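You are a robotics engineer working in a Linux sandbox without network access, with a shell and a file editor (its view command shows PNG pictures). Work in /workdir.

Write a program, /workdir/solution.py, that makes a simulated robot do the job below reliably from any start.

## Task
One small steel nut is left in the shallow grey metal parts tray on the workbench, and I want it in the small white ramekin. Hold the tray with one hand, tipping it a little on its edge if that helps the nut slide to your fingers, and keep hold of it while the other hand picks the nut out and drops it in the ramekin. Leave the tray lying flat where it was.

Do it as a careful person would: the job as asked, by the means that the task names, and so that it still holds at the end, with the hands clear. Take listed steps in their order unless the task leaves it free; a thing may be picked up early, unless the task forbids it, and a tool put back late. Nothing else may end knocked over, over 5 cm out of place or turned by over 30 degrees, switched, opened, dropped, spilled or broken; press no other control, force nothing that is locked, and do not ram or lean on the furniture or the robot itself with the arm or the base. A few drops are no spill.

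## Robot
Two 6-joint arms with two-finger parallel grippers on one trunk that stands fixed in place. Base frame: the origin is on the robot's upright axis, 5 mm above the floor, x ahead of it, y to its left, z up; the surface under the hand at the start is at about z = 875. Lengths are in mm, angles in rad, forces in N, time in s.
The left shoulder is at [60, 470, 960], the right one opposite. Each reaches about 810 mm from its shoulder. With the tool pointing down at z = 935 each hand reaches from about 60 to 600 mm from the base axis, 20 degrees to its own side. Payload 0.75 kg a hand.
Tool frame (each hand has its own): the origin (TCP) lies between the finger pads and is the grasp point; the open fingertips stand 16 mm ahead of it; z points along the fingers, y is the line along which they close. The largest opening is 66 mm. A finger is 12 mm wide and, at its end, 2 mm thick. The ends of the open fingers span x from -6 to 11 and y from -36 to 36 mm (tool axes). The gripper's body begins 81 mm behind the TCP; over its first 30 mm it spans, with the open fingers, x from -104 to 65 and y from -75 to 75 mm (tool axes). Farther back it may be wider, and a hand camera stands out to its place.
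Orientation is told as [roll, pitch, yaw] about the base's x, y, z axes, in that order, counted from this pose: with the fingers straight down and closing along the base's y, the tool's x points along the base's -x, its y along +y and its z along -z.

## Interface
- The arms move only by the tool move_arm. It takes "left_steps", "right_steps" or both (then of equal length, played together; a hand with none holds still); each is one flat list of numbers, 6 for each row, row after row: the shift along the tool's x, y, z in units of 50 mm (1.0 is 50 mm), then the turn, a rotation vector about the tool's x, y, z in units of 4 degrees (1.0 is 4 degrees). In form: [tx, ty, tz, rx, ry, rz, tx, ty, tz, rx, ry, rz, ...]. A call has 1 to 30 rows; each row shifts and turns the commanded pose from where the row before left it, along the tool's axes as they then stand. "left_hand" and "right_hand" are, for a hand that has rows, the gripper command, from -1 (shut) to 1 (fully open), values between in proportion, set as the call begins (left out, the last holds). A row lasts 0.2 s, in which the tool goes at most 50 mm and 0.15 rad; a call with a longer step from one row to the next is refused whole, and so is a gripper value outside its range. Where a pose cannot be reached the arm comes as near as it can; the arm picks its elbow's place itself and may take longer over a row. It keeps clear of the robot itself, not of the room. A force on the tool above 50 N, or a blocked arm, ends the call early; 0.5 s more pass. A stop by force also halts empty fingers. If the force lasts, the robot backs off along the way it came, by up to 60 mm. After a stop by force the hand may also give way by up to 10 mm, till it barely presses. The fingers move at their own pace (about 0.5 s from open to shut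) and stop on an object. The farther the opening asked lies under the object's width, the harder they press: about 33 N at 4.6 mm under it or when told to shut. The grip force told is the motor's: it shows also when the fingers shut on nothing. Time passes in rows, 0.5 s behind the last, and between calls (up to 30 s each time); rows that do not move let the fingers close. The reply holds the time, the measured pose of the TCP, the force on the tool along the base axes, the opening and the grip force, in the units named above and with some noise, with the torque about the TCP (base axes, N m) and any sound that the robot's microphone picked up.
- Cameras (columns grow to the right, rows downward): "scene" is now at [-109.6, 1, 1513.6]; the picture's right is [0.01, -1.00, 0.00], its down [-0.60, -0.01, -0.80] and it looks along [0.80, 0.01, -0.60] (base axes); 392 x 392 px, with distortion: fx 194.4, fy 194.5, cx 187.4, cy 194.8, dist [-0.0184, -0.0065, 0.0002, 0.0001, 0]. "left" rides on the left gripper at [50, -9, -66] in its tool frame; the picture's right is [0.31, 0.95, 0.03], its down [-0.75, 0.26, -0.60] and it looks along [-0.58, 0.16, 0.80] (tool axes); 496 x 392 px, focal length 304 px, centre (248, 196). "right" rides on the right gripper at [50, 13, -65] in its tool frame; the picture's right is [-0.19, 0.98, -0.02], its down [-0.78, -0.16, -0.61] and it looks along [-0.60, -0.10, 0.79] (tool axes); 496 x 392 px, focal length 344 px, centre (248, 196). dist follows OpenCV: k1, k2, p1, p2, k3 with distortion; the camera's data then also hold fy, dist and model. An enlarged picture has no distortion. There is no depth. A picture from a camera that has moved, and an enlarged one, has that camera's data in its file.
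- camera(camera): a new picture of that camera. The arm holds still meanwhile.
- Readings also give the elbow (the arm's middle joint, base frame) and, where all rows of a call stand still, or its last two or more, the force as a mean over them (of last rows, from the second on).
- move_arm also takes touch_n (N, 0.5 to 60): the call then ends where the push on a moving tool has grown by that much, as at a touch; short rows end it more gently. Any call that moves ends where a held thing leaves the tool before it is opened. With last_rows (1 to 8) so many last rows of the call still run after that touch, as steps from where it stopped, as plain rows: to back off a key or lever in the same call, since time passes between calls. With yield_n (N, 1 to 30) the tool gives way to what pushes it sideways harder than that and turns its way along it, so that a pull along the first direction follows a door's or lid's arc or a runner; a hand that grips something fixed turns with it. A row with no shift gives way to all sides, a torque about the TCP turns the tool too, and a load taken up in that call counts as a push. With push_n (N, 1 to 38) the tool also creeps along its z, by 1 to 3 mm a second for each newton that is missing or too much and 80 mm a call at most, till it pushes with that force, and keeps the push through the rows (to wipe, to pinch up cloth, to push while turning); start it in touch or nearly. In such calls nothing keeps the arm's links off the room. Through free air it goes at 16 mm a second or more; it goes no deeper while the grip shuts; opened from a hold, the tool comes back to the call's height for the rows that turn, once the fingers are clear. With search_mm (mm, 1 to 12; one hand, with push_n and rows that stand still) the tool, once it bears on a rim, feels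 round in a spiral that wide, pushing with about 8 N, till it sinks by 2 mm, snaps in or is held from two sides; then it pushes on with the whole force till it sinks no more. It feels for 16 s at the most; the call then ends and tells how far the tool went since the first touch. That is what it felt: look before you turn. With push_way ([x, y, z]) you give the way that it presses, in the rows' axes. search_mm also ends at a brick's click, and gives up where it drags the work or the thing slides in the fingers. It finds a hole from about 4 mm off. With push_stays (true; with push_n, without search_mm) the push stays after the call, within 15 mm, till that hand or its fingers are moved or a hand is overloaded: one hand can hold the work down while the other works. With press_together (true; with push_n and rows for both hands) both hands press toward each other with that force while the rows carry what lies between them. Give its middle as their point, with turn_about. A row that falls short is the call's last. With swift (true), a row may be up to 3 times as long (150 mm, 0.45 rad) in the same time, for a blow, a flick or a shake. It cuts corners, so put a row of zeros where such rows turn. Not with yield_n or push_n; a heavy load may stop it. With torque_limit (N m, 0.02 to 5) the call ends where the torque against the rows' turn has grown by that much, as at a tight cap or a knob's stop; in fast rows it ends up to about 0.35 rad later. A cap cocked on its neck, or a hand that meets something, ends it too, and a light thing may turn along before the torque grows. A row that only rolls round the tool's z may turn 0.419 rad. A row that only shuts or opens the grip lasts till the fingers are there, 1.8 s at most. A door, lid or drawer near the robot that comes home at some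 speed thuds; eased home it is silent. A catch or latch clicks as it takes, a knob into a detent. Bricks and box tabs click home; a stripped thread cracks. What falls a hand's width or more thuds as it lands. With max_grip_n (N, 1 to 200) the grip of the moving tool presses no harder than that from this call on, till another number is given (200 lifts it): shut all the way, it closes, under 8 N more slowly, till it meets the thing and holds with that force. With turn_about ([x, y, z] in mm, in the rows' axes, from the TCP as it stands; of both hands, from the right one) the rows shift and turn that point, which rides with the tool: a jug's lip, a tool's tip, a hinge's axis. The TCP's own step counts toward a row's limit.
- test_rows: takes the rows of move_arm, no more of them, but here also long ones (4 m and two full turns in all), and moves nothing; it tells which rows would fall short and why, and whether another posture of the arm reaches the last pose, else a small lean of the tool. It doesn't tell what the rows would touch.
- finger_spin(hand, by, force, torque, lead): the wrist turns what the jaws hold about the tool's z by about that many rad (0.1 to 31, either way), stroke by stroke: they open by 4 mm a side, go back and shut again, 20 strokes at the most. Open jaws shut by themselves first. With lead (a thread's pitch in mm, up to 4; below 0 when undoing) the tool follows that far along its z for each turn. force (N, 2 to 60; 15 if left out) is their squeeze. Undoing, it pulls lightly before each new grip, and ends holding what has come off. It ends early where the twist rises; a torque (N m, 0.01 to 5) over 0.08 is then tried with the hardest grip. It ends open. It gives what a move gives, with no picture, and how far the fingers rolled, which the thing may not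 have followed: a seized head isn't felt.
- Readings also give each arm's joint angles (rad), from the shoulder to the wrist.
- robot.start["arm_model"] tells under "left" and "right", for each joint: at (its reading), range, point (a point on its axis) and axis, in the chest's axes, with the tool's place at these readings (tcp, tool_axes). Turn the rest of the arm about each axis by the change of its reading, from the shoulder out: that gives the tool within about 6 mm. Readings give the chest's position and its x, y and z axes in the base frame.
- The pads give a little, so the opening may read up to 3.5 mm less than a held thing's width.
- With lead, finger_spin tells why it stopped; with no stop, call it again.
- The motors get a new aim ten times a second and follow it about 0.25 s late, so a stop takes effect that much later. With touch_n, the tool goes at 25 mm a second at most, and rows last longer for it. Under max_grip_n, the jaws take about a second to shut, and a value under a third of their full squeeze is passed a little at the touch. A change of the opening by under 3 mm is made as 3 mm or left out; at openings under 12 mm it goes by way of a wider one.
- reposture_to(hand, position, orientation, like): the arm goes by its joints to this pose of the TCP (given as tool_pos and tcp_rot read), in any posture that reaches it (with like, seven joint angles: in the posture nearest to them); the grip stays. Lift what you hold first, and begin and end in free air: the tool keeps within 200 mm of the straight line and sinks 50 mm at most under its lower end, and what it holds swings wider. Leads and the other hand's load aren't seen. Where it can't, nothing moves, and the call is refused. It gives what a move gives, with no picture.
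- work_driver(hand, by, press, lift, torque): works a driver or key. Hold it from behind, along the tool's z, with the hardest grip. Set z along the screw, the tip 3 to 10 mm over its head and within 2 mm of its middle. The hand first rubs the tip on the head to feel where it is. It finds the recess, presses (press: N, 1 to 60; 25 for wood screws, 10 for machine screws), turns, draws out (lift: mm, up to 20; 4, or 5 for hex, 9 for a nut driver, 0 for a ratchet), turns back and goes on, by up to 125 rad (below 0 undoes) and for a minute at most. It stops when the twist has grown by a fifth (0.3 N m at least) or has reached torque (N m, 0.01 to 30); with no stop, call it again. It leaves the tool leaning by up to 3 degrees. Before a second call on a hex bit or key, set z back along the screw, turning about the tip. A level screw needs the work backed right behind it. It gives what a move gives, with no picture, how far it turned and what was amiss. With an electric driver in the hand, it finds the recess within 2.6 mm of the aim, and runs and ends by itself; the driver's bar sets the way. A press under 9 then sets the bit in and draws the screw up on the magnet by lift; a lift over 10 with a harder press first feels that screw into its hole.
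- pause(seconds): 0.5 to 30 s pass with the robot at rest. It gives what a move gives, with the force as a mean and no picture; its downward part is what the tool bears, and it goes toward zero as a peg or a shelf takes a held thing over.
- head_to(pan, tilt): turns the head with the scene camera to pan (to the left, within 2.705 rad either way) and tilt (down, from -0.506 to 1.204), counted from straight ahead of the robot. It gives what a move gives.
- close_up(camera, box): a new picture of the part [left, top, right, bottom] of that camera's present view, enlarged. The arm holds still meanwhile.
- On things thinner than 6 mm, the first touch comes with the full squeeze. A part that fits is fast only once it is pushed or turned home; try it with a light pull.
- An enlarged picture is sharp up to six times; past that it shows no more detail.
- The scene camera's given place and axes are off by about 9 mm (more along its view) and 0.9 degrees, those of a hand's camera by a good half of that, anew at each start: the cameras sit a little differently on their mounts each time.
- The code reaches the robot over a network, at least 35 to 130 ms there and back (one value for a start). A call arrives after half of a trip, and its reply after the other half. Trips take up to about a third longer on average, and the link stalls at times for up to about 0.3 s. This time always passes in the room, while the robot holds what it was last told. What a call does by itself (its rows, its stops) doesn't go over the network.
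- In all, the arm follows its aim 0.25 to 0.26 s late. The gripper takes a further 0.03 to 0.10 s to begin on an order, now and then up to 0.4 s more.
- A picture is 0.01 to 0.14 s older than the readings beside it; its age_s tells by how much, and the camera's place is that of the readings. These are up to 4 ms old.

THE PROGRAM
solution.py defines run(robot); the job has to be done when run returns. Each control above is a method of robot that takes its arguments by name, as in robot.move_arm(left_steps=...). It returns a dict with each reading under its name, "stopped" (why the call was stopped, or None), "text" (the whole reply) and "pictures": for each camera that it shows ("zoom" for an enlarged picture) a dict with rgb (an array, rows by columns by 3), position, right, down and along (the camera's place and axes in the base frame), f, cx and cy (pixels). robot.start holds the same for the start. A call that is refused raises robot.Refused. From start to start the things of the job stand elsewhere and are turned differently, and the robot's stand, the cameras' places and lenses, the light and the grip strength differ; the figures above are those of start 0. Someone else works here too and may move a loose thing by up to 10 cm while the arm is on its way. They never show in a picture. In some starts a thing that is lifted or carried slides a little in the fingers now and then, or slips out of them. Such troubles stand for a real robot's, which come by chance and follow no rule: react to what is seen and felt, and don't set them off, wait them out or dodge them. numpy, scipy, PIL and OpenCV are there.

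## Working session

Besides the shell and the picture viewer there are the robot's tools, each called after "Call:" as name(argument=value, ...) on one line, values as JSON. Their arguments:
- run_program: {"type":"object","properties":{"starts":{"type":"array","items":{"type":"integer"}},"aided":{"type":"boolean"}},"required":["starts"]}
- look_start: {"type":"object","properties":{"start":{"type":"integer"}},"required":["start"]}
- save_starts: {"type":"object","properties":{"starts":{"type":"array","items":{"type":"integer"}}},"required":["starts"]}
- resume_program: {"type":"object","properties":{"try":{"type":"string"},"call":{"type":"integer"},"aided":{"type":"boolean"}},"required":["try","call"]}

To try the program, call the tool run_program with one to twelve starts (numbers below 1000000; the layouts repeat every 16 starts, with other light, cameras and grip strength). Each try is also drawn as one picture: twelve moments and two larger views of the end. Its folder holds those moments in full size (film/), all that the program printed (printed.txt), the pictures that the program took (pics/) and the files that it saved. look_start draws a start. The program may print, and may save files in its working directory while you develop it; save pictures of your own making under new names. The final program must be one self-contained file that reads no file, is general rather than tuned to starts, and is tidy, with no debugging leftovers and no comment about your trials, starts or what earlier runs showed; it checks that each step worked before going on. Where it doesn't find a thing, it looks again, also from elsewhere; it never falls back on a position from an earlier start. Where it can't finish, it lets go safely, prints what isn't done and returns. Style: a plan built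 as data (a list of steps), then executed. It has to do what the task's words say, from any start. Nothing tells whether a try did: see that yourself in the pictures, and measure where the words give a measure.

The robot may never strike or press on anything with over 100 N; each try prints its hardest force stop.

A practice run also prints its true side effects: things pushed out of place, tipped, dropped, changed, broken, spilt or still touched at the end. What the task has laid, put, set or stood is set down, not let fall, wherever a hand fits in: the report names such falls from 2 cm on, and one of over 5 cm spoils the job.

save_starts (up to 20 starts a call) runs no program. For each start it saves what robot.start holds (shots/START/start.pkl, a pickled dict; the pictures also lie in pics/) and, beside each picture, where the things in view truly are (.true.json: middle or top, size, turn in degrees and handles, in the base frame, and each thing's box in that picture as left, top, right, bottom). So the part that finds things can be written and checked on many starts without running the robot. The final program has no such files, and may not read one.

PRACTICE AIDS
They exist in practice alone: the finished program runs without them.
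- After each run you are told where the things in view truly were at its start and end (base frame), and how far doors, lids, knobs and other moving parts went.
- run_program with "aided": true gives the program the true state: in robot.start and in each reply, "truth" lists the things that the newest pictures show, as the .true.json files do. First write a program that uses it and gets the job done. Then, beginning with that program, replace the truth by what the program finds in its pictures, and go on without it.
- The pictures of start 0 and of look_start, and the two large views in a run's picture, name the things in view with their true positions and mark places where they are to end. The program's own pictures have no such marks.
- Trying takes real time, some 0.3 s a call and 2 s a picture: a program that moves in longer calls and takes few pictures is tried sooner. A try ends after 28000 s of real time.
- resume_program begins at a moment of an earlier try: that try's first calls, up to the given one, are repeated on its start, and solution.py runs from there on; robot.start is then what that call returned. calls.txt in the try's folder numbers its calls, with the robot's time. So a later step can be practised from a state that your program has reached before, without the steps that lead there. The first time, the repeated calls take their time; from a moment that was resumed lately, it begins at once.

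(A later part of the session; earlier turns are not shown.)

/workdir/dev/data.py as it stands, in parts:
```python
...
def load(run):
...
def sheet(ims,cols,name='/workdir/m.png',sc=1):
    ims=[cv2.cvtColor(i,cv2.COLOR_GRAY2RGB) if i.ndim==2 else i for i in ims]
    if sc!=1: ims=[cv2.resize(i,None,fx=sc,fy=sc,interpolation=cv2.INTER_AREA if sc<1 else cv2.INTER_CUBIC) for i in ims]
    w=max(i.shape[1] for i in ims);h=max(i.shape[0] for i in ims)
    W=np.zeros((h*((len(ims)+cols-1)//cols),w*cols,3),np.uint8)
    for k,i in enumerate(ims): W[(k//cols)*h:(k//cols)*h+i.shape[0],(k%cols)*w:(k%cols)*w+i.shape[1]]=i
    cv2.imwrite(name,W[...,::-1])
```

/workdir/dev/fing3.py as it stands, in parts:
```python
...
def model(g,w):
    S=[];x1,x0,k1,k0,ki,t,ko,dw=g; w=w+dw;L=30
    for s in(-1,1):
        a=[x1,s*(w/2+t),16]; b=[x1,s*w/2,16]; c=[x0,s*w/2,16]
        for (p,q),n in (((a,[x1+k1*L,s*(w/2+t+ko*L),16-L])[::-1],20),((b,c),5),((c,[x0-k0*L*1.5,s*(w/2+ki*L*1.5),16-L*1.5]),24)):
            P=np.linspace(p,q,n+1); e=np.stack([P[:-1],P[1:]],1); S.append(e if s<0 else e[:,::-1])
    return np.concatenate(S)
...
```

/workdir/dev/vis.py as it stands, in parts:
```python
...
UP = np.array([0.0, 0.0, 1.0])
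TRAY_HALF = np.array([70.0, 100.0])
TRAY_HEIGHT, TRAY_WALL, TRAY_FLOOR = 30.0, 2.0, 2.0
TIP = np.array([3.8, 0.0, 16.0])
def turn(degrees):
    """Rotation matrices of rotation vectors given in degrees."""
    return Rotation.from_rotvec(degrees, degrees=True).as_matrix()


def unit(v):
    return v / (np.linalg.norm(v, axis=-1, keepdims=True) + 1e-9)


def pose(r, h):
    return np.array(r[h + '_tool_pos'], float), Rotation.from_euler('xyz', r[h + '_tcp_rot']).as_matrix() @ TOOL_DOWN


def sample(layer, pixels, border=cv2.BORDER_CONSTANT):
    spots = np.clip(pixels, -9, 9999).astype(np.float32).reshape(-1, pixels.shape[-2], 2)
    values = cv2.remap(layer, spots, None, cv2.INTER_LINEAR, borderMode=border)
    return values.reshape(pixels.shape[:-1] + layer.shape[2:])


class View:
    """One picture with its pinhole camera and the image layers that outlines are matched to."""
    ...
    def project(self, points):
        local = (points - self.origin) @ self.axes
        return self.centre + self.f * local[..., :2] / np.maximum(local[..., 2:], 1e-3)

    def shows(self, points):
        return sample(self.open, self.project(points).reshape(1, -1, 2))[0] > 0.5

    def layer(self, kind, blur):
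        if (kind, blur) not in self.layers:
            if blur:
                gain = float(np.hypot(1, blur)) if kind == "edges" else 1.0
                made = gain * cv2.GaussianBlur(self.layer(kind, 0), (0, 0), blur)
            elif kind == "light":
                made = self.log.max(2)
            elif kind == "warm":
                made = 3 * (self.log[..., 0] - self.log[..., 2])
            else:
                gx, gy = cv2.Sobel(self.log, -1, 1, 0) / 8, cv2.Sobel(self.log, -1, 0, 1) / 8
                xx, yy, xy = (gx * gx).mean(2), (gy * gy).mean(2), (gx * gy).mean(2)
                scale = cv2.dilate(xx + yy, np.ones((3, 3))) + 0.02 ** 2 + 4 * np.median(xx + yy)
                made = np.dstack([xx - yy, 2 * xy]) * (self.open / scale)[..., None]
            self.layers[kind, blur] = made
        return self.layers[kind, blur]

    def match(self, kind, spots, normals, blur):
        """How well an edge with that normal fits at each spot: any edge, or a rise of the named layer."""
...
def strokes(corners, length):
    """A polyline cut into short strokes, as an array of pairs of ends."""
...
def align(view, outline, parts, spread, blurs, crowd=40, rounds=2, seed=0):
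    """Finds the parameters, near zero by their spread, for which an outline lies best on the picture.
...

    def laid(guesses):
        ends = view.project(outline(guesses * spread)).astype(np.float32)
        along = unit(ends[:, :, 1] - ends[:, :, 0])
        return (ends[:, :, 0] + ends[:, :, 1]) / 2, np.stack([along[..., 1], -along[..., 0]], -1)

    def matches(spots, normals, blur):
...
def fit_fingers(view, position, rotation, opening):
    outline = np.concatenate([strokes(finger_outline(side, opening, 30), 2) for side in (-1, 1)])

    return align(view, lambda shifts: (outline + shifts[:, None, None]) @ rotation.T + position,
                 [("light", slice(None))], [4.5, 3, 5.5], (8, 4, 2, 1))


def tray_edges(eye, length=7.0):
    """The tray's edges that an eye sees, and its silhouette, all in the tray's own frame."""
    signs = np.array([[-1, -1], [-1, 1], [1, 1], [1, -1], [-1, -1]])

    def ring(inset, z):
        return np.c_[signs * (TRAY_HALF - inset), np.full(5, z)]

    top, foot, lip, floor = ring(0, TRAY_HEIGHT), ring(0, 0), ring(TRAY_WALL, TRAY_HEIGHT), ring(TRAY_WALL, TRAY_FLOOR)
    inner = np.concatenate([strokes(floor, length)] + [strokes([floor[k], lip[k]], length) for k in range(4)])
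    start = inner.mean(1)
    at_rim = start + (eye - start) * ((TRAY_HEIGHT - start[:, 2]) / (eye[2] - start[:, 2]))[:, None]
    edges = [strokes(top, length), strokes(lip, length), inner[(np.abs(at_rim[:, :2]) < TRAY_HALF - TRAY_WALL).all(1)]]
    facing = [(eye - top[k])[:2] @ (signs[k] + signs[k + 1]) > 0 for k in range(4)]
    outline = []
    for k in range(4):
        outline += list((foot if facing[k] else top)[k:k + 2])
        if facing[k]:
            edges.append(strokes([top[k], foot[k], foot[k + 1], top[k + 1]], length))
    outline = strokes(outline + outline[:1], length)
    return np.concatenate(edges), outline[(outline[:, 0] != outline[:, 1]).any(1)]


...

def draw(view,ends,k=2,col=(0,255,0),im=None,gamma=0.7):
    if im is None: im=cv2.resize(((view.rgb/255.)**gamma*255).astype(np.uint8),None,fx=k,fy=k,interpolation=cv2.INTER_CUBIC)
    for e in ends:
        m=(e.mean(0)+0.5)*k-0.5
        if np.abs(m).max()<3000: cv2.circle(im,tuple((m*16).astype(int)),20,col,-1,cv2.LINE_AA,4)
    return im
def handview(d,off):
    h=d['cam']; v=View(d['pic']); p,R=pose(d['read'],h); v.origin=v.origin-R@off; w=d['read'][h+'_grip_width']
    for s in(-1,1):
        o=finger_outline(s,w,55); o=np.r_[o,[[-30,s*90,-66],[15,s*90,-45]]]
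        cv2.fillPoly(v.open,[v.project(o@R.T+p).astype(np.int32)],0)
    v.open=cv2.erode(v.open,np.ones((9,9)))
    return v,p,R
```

View /workdir/m.png

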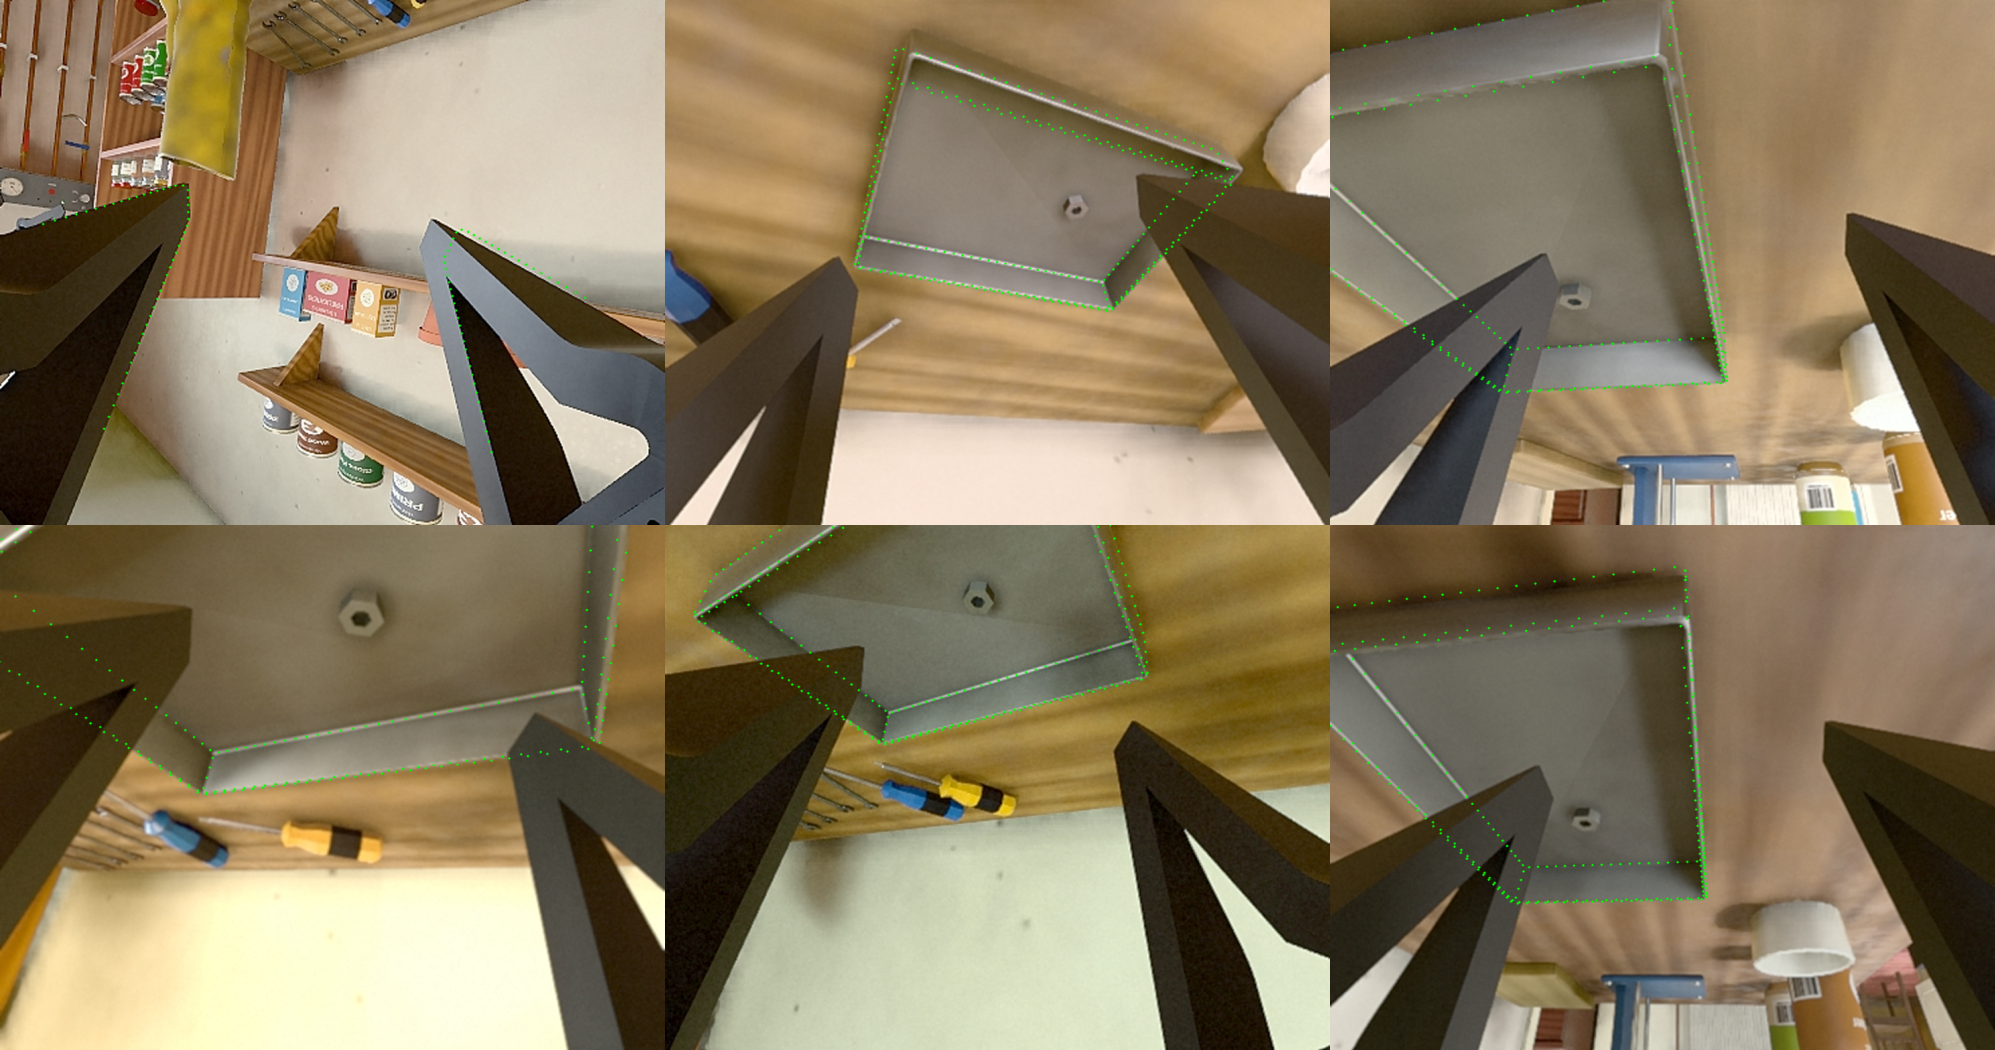

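```bash
cd /workdir/dev && python3 - <<'E'
s=open('vis.py').read()
s=s.replace('TRAY_HEIGHT, TRAY_WALL, TRAY_FLOOR = 30.0, 2.0, 2.0','''TRAY_HEIGHT, TRAY_SHEET, TRAY_FLOOR = 30.0, 1.4, 4.0
RAMEKIN_RIM, RAMEKIN_FOOT, RAMEKIN_BORE, RAMEKIN_HEIGHT = 41.5, 38.0, 37.0, 42.0
NUT_RADIUS, NUT_HEIGHT, NUT_HOLE = 8.7, 6.5, 0.45
BENCH_HEIGHT = 875.0''')
s=s.replace('made = self.log.max(2)','made = 3 * self.log.mean(2)')
a=s.index('def tray_edges'); b=s.index('def draw')
s=s[:a]+'''def tray_model(eye, length=7.0):
    """The tray's edges as an eye sees them, in the tray's own frame; it is greyer than the wood round its rim."""
    signs = np.array([[-1, -1], [-1, 1], [1, 1], [1, -1], [-1, -1]])

    def ring(inset, z):
        return np.c_[signs * (TRAY_HALF - inset), np.full(5, z)]

    top, foot = ring(0, TRAY_HEIGHT), ring(0, 0)
    lip, floor = ring(TRAY_SHEET, TRAY_HEIGHT), ring(TRAY_SHEET, TRAY_SHEET)
    inner = np.concatenate([strokes(floor, length)] + [strokes([floor[k], lip[k]], length) for k in range(4)])
    start = inner.mean(1)
    at_rim = start + (eye - start) * ((TRAY_HEIGHT - start[:, 2]) / (eye[2] - start[:, 2]))[:, None]
    edges = [strokes(top, length), strokes(lip, length), inner[(abs(at_rim[:, :2]) < TRAY_HALF - TRAY_SHEET).all(1)]]
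    for k in range(4):
        if (eye - top[k])[:2] @ (signs[k] + signs[k + 1]) > 0:
            edges.append(strokes([top[k], foot[k], foot[k + 1], top[k + 1]], length))
    return {"edges": np.concatenate(edges), "warm": strokes(top, length)}


def circle(radius, z, sides):
    angles = np.linspace(0, -2 * np.pi, sides + 1)
    return np.c_[radius * np.cos(angles), radius * np.sin(angles), np.full(sides + 1, z)]


def facing(sides, eye):
    middles = sides.mean(1)[:, :2]
    return ((eye[:2] - middles) * middles).sum(1) > 0


def ramekin_model(eye, length=6.0):
    """The ramekin's outline; it is lighter and greyer than what lies round it."""
    count = round(2 * np.pi * RAMEKIN_RIM / length)
    rim, foot, bore = (strokes(circle(radius, z, count), np.inf) for radius, z in
                       ((RAMEKIN_RIM, RAMEKIN_HEIGHT), (RAMEKIN_FOOT, 0), (RAMEKIN_BORE, RAMEKIN_HEIGHT)))
    near = facing(rim, eye)
    outline = np.concatenate([rim[~near], foot[near]])
    return {"warm": outline, "light": np.concatenate([outline[:, ::-1], bore[near]]), "edges": rim}


def nut_model(eye, length=1.5):
    """A hexagon nut lying flat, with a corner along its x; its hole is darker than its top."""
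    top, foot = circle(NUT_RADIUS, NUT_HEIGHT, 6), circle(NUT_RADIUS, 0, 6)
    hole, lower = strokes(circle(NUT_HOLE * NUT_RADIUS, NUT_HEIGHT, 6), length), strokes(foot, length)
    near = facing(strokes(foot, np.inf), eye)
    uprights = [strokes([top[k], foot[k]], length) for k in range(6) if near[k] or near[k - 1]]
    return {"edges": np.concatenate([strokes(top, length), hole, lower[facing(lower, eye)]] + uprights), "light": hole}


def joined(model):
    """A model's strokes in one array, with the slice that belongs to each image layer."""
    cuts = np.cumsum([0] + [len(part) for part in model.values()])
    return np.concatenate(list(model.values())), list(zip(model, map(slice, cuts, cuts[1:])))


def fit_model(view, model, place, axes, pivot, spread, blurs=(4, 2, 1), **effort):
    """Shifts a modelled thing, and turns and scales it about a pivot, until it lies on the picture."""
    shape, parts = joined(model(axes.T @ (view.origin - place)))
    points = shape.reshape(-1, 3) @ axes.T + place - pivot

    def outline(p):
        moved = points @ (turn(-p[:, 3:6]) * (1 + p[:, 6, None, None])) + (pivot + p[:, :3])[:, None]
        return moved.reshape(len(p), -1, 2, 3)

    best, value = align(view, outline, parts, spread, blurs, **effort)
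    spin, size = turn(best[3:6]), 1 + best[6]
    return pivot + size * spin @ (place - pivot) + best[:3], spin @ axes, size, value


def scan(view, model, length, places, yaws, blur, apart, count=4):
    """The few places and turns, out of many, at which a model fits the picture best."""
    places = places[view.shows(places)]
    if not len(places):
        return []
    table = []
    for axes in yaws:
        shape, parts = joined(model(axes.T @ (view.origin - places.mean(0)), length))
        spots, normals = view.lay(shape @ axes.T + places[:, None, None])
        table.append(np.mean([view.match(kind, spots[:, part], normals[:, part], blur).mean(1) for kind, part in parts], 0))
    scores, turns, found = np.max(table, 0), np.argmax(table, 0), []
    for _ in range(count):
        k = scores.argmax()
        found.append((places[k], yaws[turns[k]], scores[k]))
        scores[np.linalg.norm(places - places[k], axis=1) < apart] = -9
    return found


def grid(half_x, half_y, step):
    xs, ys = np.arange(-half_x, half_x + step / 2, step), np.arange(-half_y, half_y + step / 2, step)
    return np.stack(np.meshgrid(xs, ys, [0.0], indexing="ij"), -1).reshape(-1, 3)


def yawed(degrees):
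    return turn(np.multiply.outer(degrees, UP))


'''+s[b:]
s=s.replace('''    def laid(guesses):
        ends = view.project(outline(guesses * spread)).astype(np.float32)
        along = unit(ends[:, :, 1] - ends[:, :, 0])
        return (ends[:, :, 0] + ends[:, :, 1]) / 2, np.stack([along[..., 1], -along[..., 0]], -1)
''','''    def laid(guesses):
        return view.lay(outline(guesses * spread))
''')
s=s.replace('''    def shows(''','''    def lay(self, shapes):
        """The middles and normals, in pixels, of strokes in space."""
        ends = self.project(shapes).astype(np.float32)
        along = unit(ends[:, :, 1] - ends[:, :, 0])
        return (ends[:, :, 0] + ends[:, :, 1]) / 2, np.stack([along[..., 1], -along[..., 0]], -1)

    def shows(''')
s=s.replace("local = (points - self.origin) @ self.axes\n","local = ((points - self.origin).reshape(-1, 3) @ self.axes).reshape(points.shape)\n")
s=s.replace("return sample(self.open, self.project(points).reshape(1, -1, 2))[0] > 0.5","return sample(self.open, self.project(points)) > 0.5")
open('vis.py','w').write(s)
E
cat > t3.py <<'E'
import vis,time
from vis import *; from data import *
np.set_printoptions(suppress=True,precision=2)
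ims=[];RC=[];NC=[]
def ov(v,model,pl,fr,sz,half,k):
    e=v.project(joined(model(fr.T@(v.origin-pl)))[0]*sz@fr.T+pl); im=draw(v,e,k=k); c=(e.mean((0,1))*k).astype(int)
    im=np.pad(im,((half,half),(half,half),(0,0))); return im[c[1]:c[1]+2*half,c[0]:c[0]+2*half]
for i in (1,2,5,8,10,12):
    D=load(f'004_start{i}'); tr=D[-1]['truth']; t=tr['bolt tray']; c=np.array(t['centre'])-[0,0,15]; T=turn([0,0,t['yaw']+90]); rc=np.array(tr['ramekin']['centre'])-[0,0,21]
    v=View(D[4]['pic']); t0=time.time()
    A=scan(v,tray_model,25,grid(280,450,10)+[500,0,875],yawed(np.arange(-90,90,15)),3,80)
    B=scan(v,ramekin_model,15,grid(280,450,7)+[500,0,875],yawed([0]),2,60)
    print(i,'tray',A[0][0]-c,np.array([a[2] for a in A]),'ram',B[0][0]-rc,np.array([a[2] for a in B]),round(time.time()-t0,1))
    v=View(D[5]['pic']); pl,fr,sz,s=fit_model(v,tray_model,A[0][0],A[0][1],A[0][0],[12,12,10,1,1,6,0])
    N=scan(v,nut_model,4,grid(62,92,1.5)@fr.T+pl+[0,0,4],yawed([0,20,40]),1,15)
    n=[fit_model(v,nut_model,a[0],a[1],a[0],[1.5,1.5,0,0,0,15,.06],(1,.6),crowd=20,rounds=1) for a in N]
    print('   tray',pl-c,Rotation.from_matrix(fr@T.T).as_rotvec(degrees=True),round(s,2),'nut',fr.T@(n[0][0]-pl),round(np.degrees(np.arctan2(*(fr.T@n[0][1])[1::-1,0]))%60),round(n[0][2]*17.4,1),tr['steel nut']['size'][0],np.array([a[3] for a in n]))
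    ims.append(ov(v,nut_model,*n[0][:3],160,8))
    v=View(D[6]['pic']); pl,fr,sz,s=fit_model(v,ramekin_model,B[0][0],np.eye(3),B[0][0],[12,12,10,0,0,0,0]);print('   ram',pl-rc,round(s,2)); RC.append((v,pl,fr))
    ims.append(ov(v,ramekin_model,pl,fr,sz,160,2))
    d=D[2]; off,_=fit_fingers(View(d['pic']),*pose(d['read'],'left'),66)
    d=D[7]; print('   f',off,_,fit_fingers(View(d['pic']),*pose(d['read'],'left'),66))
    v,p,R=handview(D[17],off); pl,fr,sz,s=fit_model(v,tray_model,c,T,p,[14,14,10,3,3,3.5,0])
    N=scan(v,nut_model,4,grid(62,92,1.5)@fr.T+pl+4*fr[:,2],fr@yawed([0,20,40]),2,15)
    n=[fit_model(v,nut_model,a[0],a[1],a[0],[1.5,1.5,0,0,0,15,.06],(2,1),crowd=20,rounds=1) for a in N]
    print('   hand nut',fr.T@(n[0][0]-pl),round(np.degrees(np.arctan2(*(fr.T@n[0][1])[1::-1,0]))%60),round(n[0][2]*17.4,1),np.array([a[3] for a in n]))
    ims.append(ov(v,nut_model,*n[0][:3],160,6)); NC.append((v,)+n[0][:2])
    E=fr@T.T
    v,p,R=handview(D[21],off); pl,fr,sz,s=fit_model(v,ramekin_model,p+E@(rc-p),E,rc,[10,10,10,0,0,0,0],(8,4,2,1));print('   hand ram',p+E.T@(pl-p)-rc,round(s,2));RC.append((v,pl,fr))
    ims.append(ov(v,ramekin_model,pl,fr,sz,160,1.5))
sheet([ims[4*c+r] for r in range(4) for c in range(6)],6)
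for name,vals in(('RAMEKIN_FOOT',(34,36,37,38,39,40,42)),('RAMEKIN_BORE',(35,36,37,38,39)),('RAMEKIN_RIM',(40,41,42))):
    sc=[]
    for x in vals:
        setattr(vis,name,x); sc.append(np.mean([fit_model(v,ramekin_model,pl,fr,pl,[3,3,3,0,0,0,0],(2,1),crowd=8,rounds=1)[3] for v,pl,fr in RC]))
    setattr(vis,name,vals[np.argmax(sc)]); print(name,vals,np.round(sc,3).tolist())
for name,vals in(('NUT_HOLE',(.35,.4,.45,.5)),('NUT_HEIGHT',(5.5,6,6.5,7,7.5))):
    sc=[]
    for x in vals:
        setattr(vis,name,x); sc.append(np.mean([fit_model(v,nut_model,pl,fr,pl,[1,1,0,0,0,5,.06],(2,1),crowd=8,rounds=1)[3] for v,pl,fr in NC]))
    setattr(vis,name,vals[np.argmax(sc)]); print(name,vals,np.round(sc,3).tolist())
E
python3 t3.py
```

```text
1 tray [10.  3. -6.] [0.87 0.44 0.39 0.34] ram [13.  1. -6.] [0.68 0.3  0.3  0.29] 1.0
   tray [ 7.54  1.01 -1.94] [-0.66 -3.42  0.52] 0.68 nut [ 3.55 30.45  3.94] 1 16.7 16.0 [0.59 0.09 0.2  0.05]
   ram [-3.07 -2.96  8.76] 0.75
   f [-1.79 -1.64 -3.8 ] 0.8439450860023499 (array([-1.63, -1.7 , -3.74]), 0.8118272423744202)
   hand nut [ 0.33 30.45  3.99] 1 16.5 [0.65 0.2  0.21 0.14]
   hand ram [-3.42 -0.46  4.91] 0.69
2 tray [-14.  22.  -3.] [0.89 0.47 0.35 0.34] ram [-5. 26. -3.] [0.7  0.33 0.29 0.29] 1.0
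   tray [-10.22  23.48   2.9 ] [0.74 0.27 0.79] 0.68 nut [ 0.39 30.35  3.99] 0 16.6 16.0 [0.58 0.09 0.18 0.21]
   ram [-20.94  17.86  17.81] 0.77
   f [-4.59  0.56  8.72] 0.8630983233451843 (array([ 0.25,  2.43, -2.5 ]), 0.7926251292228699)
   hand nut [ 0.07 29.8   4.01] 59 16.8 [0.56 0.29 0.14 0.21]
   hand ram [-2.77  3.33  0.58] 0.67
5 tray [-19.  -9.  -1.] [0.95 0.53 0.41 0.35] ram [-16.  -7.  -1.] [0.72 0.32 0.31 0.29] 1.0
   tray [-19.    -9.44   0.05] [-0.23 -0.27 -0.64] 0.69 nut [ 0.64 30.2   4.  ] 0 17.6 17.0 [0.57 0.06 0.11 0.07]
   ram [-28.08 -12.5   13.25] 0.8
   f [-3.22 -0.49 -0.57] 0.7776817083358765 (array([-3.11, -0.99, -0.98]), 0.8355583548545837)
   hand nut [-0.04 30.13  3.98] 0 17.4 [0.62 0.24 0.19 0.14]
   hand ram [-2.87  0.77  2.49] 0.76
8 tray [12.  6. -6.] [0.82 0.42 0.35 0.34] ram [18.  8. -6.] [0.73 0.43 0.33 0.29] 1.0
   tray [ 5.88  5.99 10.13] [-0.   -0.42  0.27] 0.66 nut [ 0.32 30.05  3.99] 59 16.4 16.0 [0.62 0.08 0.18 0.2 ]
   ram [-7.91  3.04 24.66] 0.77
   f [ 8.84 -2.19 -6.57] 0.7933964133262634 (array([ 9.12, -2.25, -6.54]), 0.7035297155380249)
   hand nut [ 0.13 29.92  4.03] 0 16.3 [0.67 0.16 0.12 0.15]
   hand ram [-4.39  3.56  2.55] 0.58
10 tray [-2.  1.  0.] [0.81 0.45 0.35 0.34] ram [-4.  2.  0.] [0.76 0.44 0.38 0.33] 1.0
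   tray [-11.44   1.09   7.61] [ 0.21 -2.59  0.81] 0.68 nut [ 2.93 29.36  3.98] 57 16.5 16.0 [0.48 0.2  0.08 0.17]
   ram [-19.3   -2.57  20.05] 0.83
   f [-3.35  4.04  6.52] 0.9208136200904846 (array([-3.51,  3.86,  6.83]), 0.8501425981521606)
   hand nut [-0.04 29.15  4.  ] 1 16.7 [0.55 0.18 0.21 0.13]
   hand ram [-3.69  1.07  1.64] 0.65
12 tray [ 20.  16. -11.] [0.78 0.43 0.35 0.35] ram [ 19.  23. -11.] [0.67 0.44 0.27 0.27] 1.0
   tray [ 3.34 16.91  3.83] [ 0.67 -3.28  0.28] 0.66 nut [ 2.98 30.14  3.97] 1 17.4 17.0 [0.59 0.13 0.13 0.08]
   ram [-10.38  11.    21.5 ] 0.77
   f [ 0.98 -1.5  -7.75] 0.9115921854972839 (array([ 1.04, -1.37, -7.61]), 0.7794458270072937)
   hand nut [ 0.06 29.23  3.99] 1 17.6 [0.62 0.16 0.14 0.19]
   hand ram [-1.97  2.25  0.91] 0.67
RAMEKIN_FOOT (34, 36, 37, 38, 39, 40, 42) [0.633, 0.684, 0.709, 0.727, 0.723, 0.694, 0.617]
RAMEKIN_BORE (35, 36, 37, 38, 39) [0.678, 0.714, 0.727, 0.711, 0.686]
RAMEKIN_RIM (40, 41, 42) [0.684, 0.722, 0.722]
NUT_HOLE (0.35, 0.4, 0.45, 0.5) [0.577, 0.592, 0.611, 0.59]
NUT_HEIGHT (5.5, 6, 6.5, 7, 7.5) [0.599, 0.607, 0.611, 0.601, 0.596]
```

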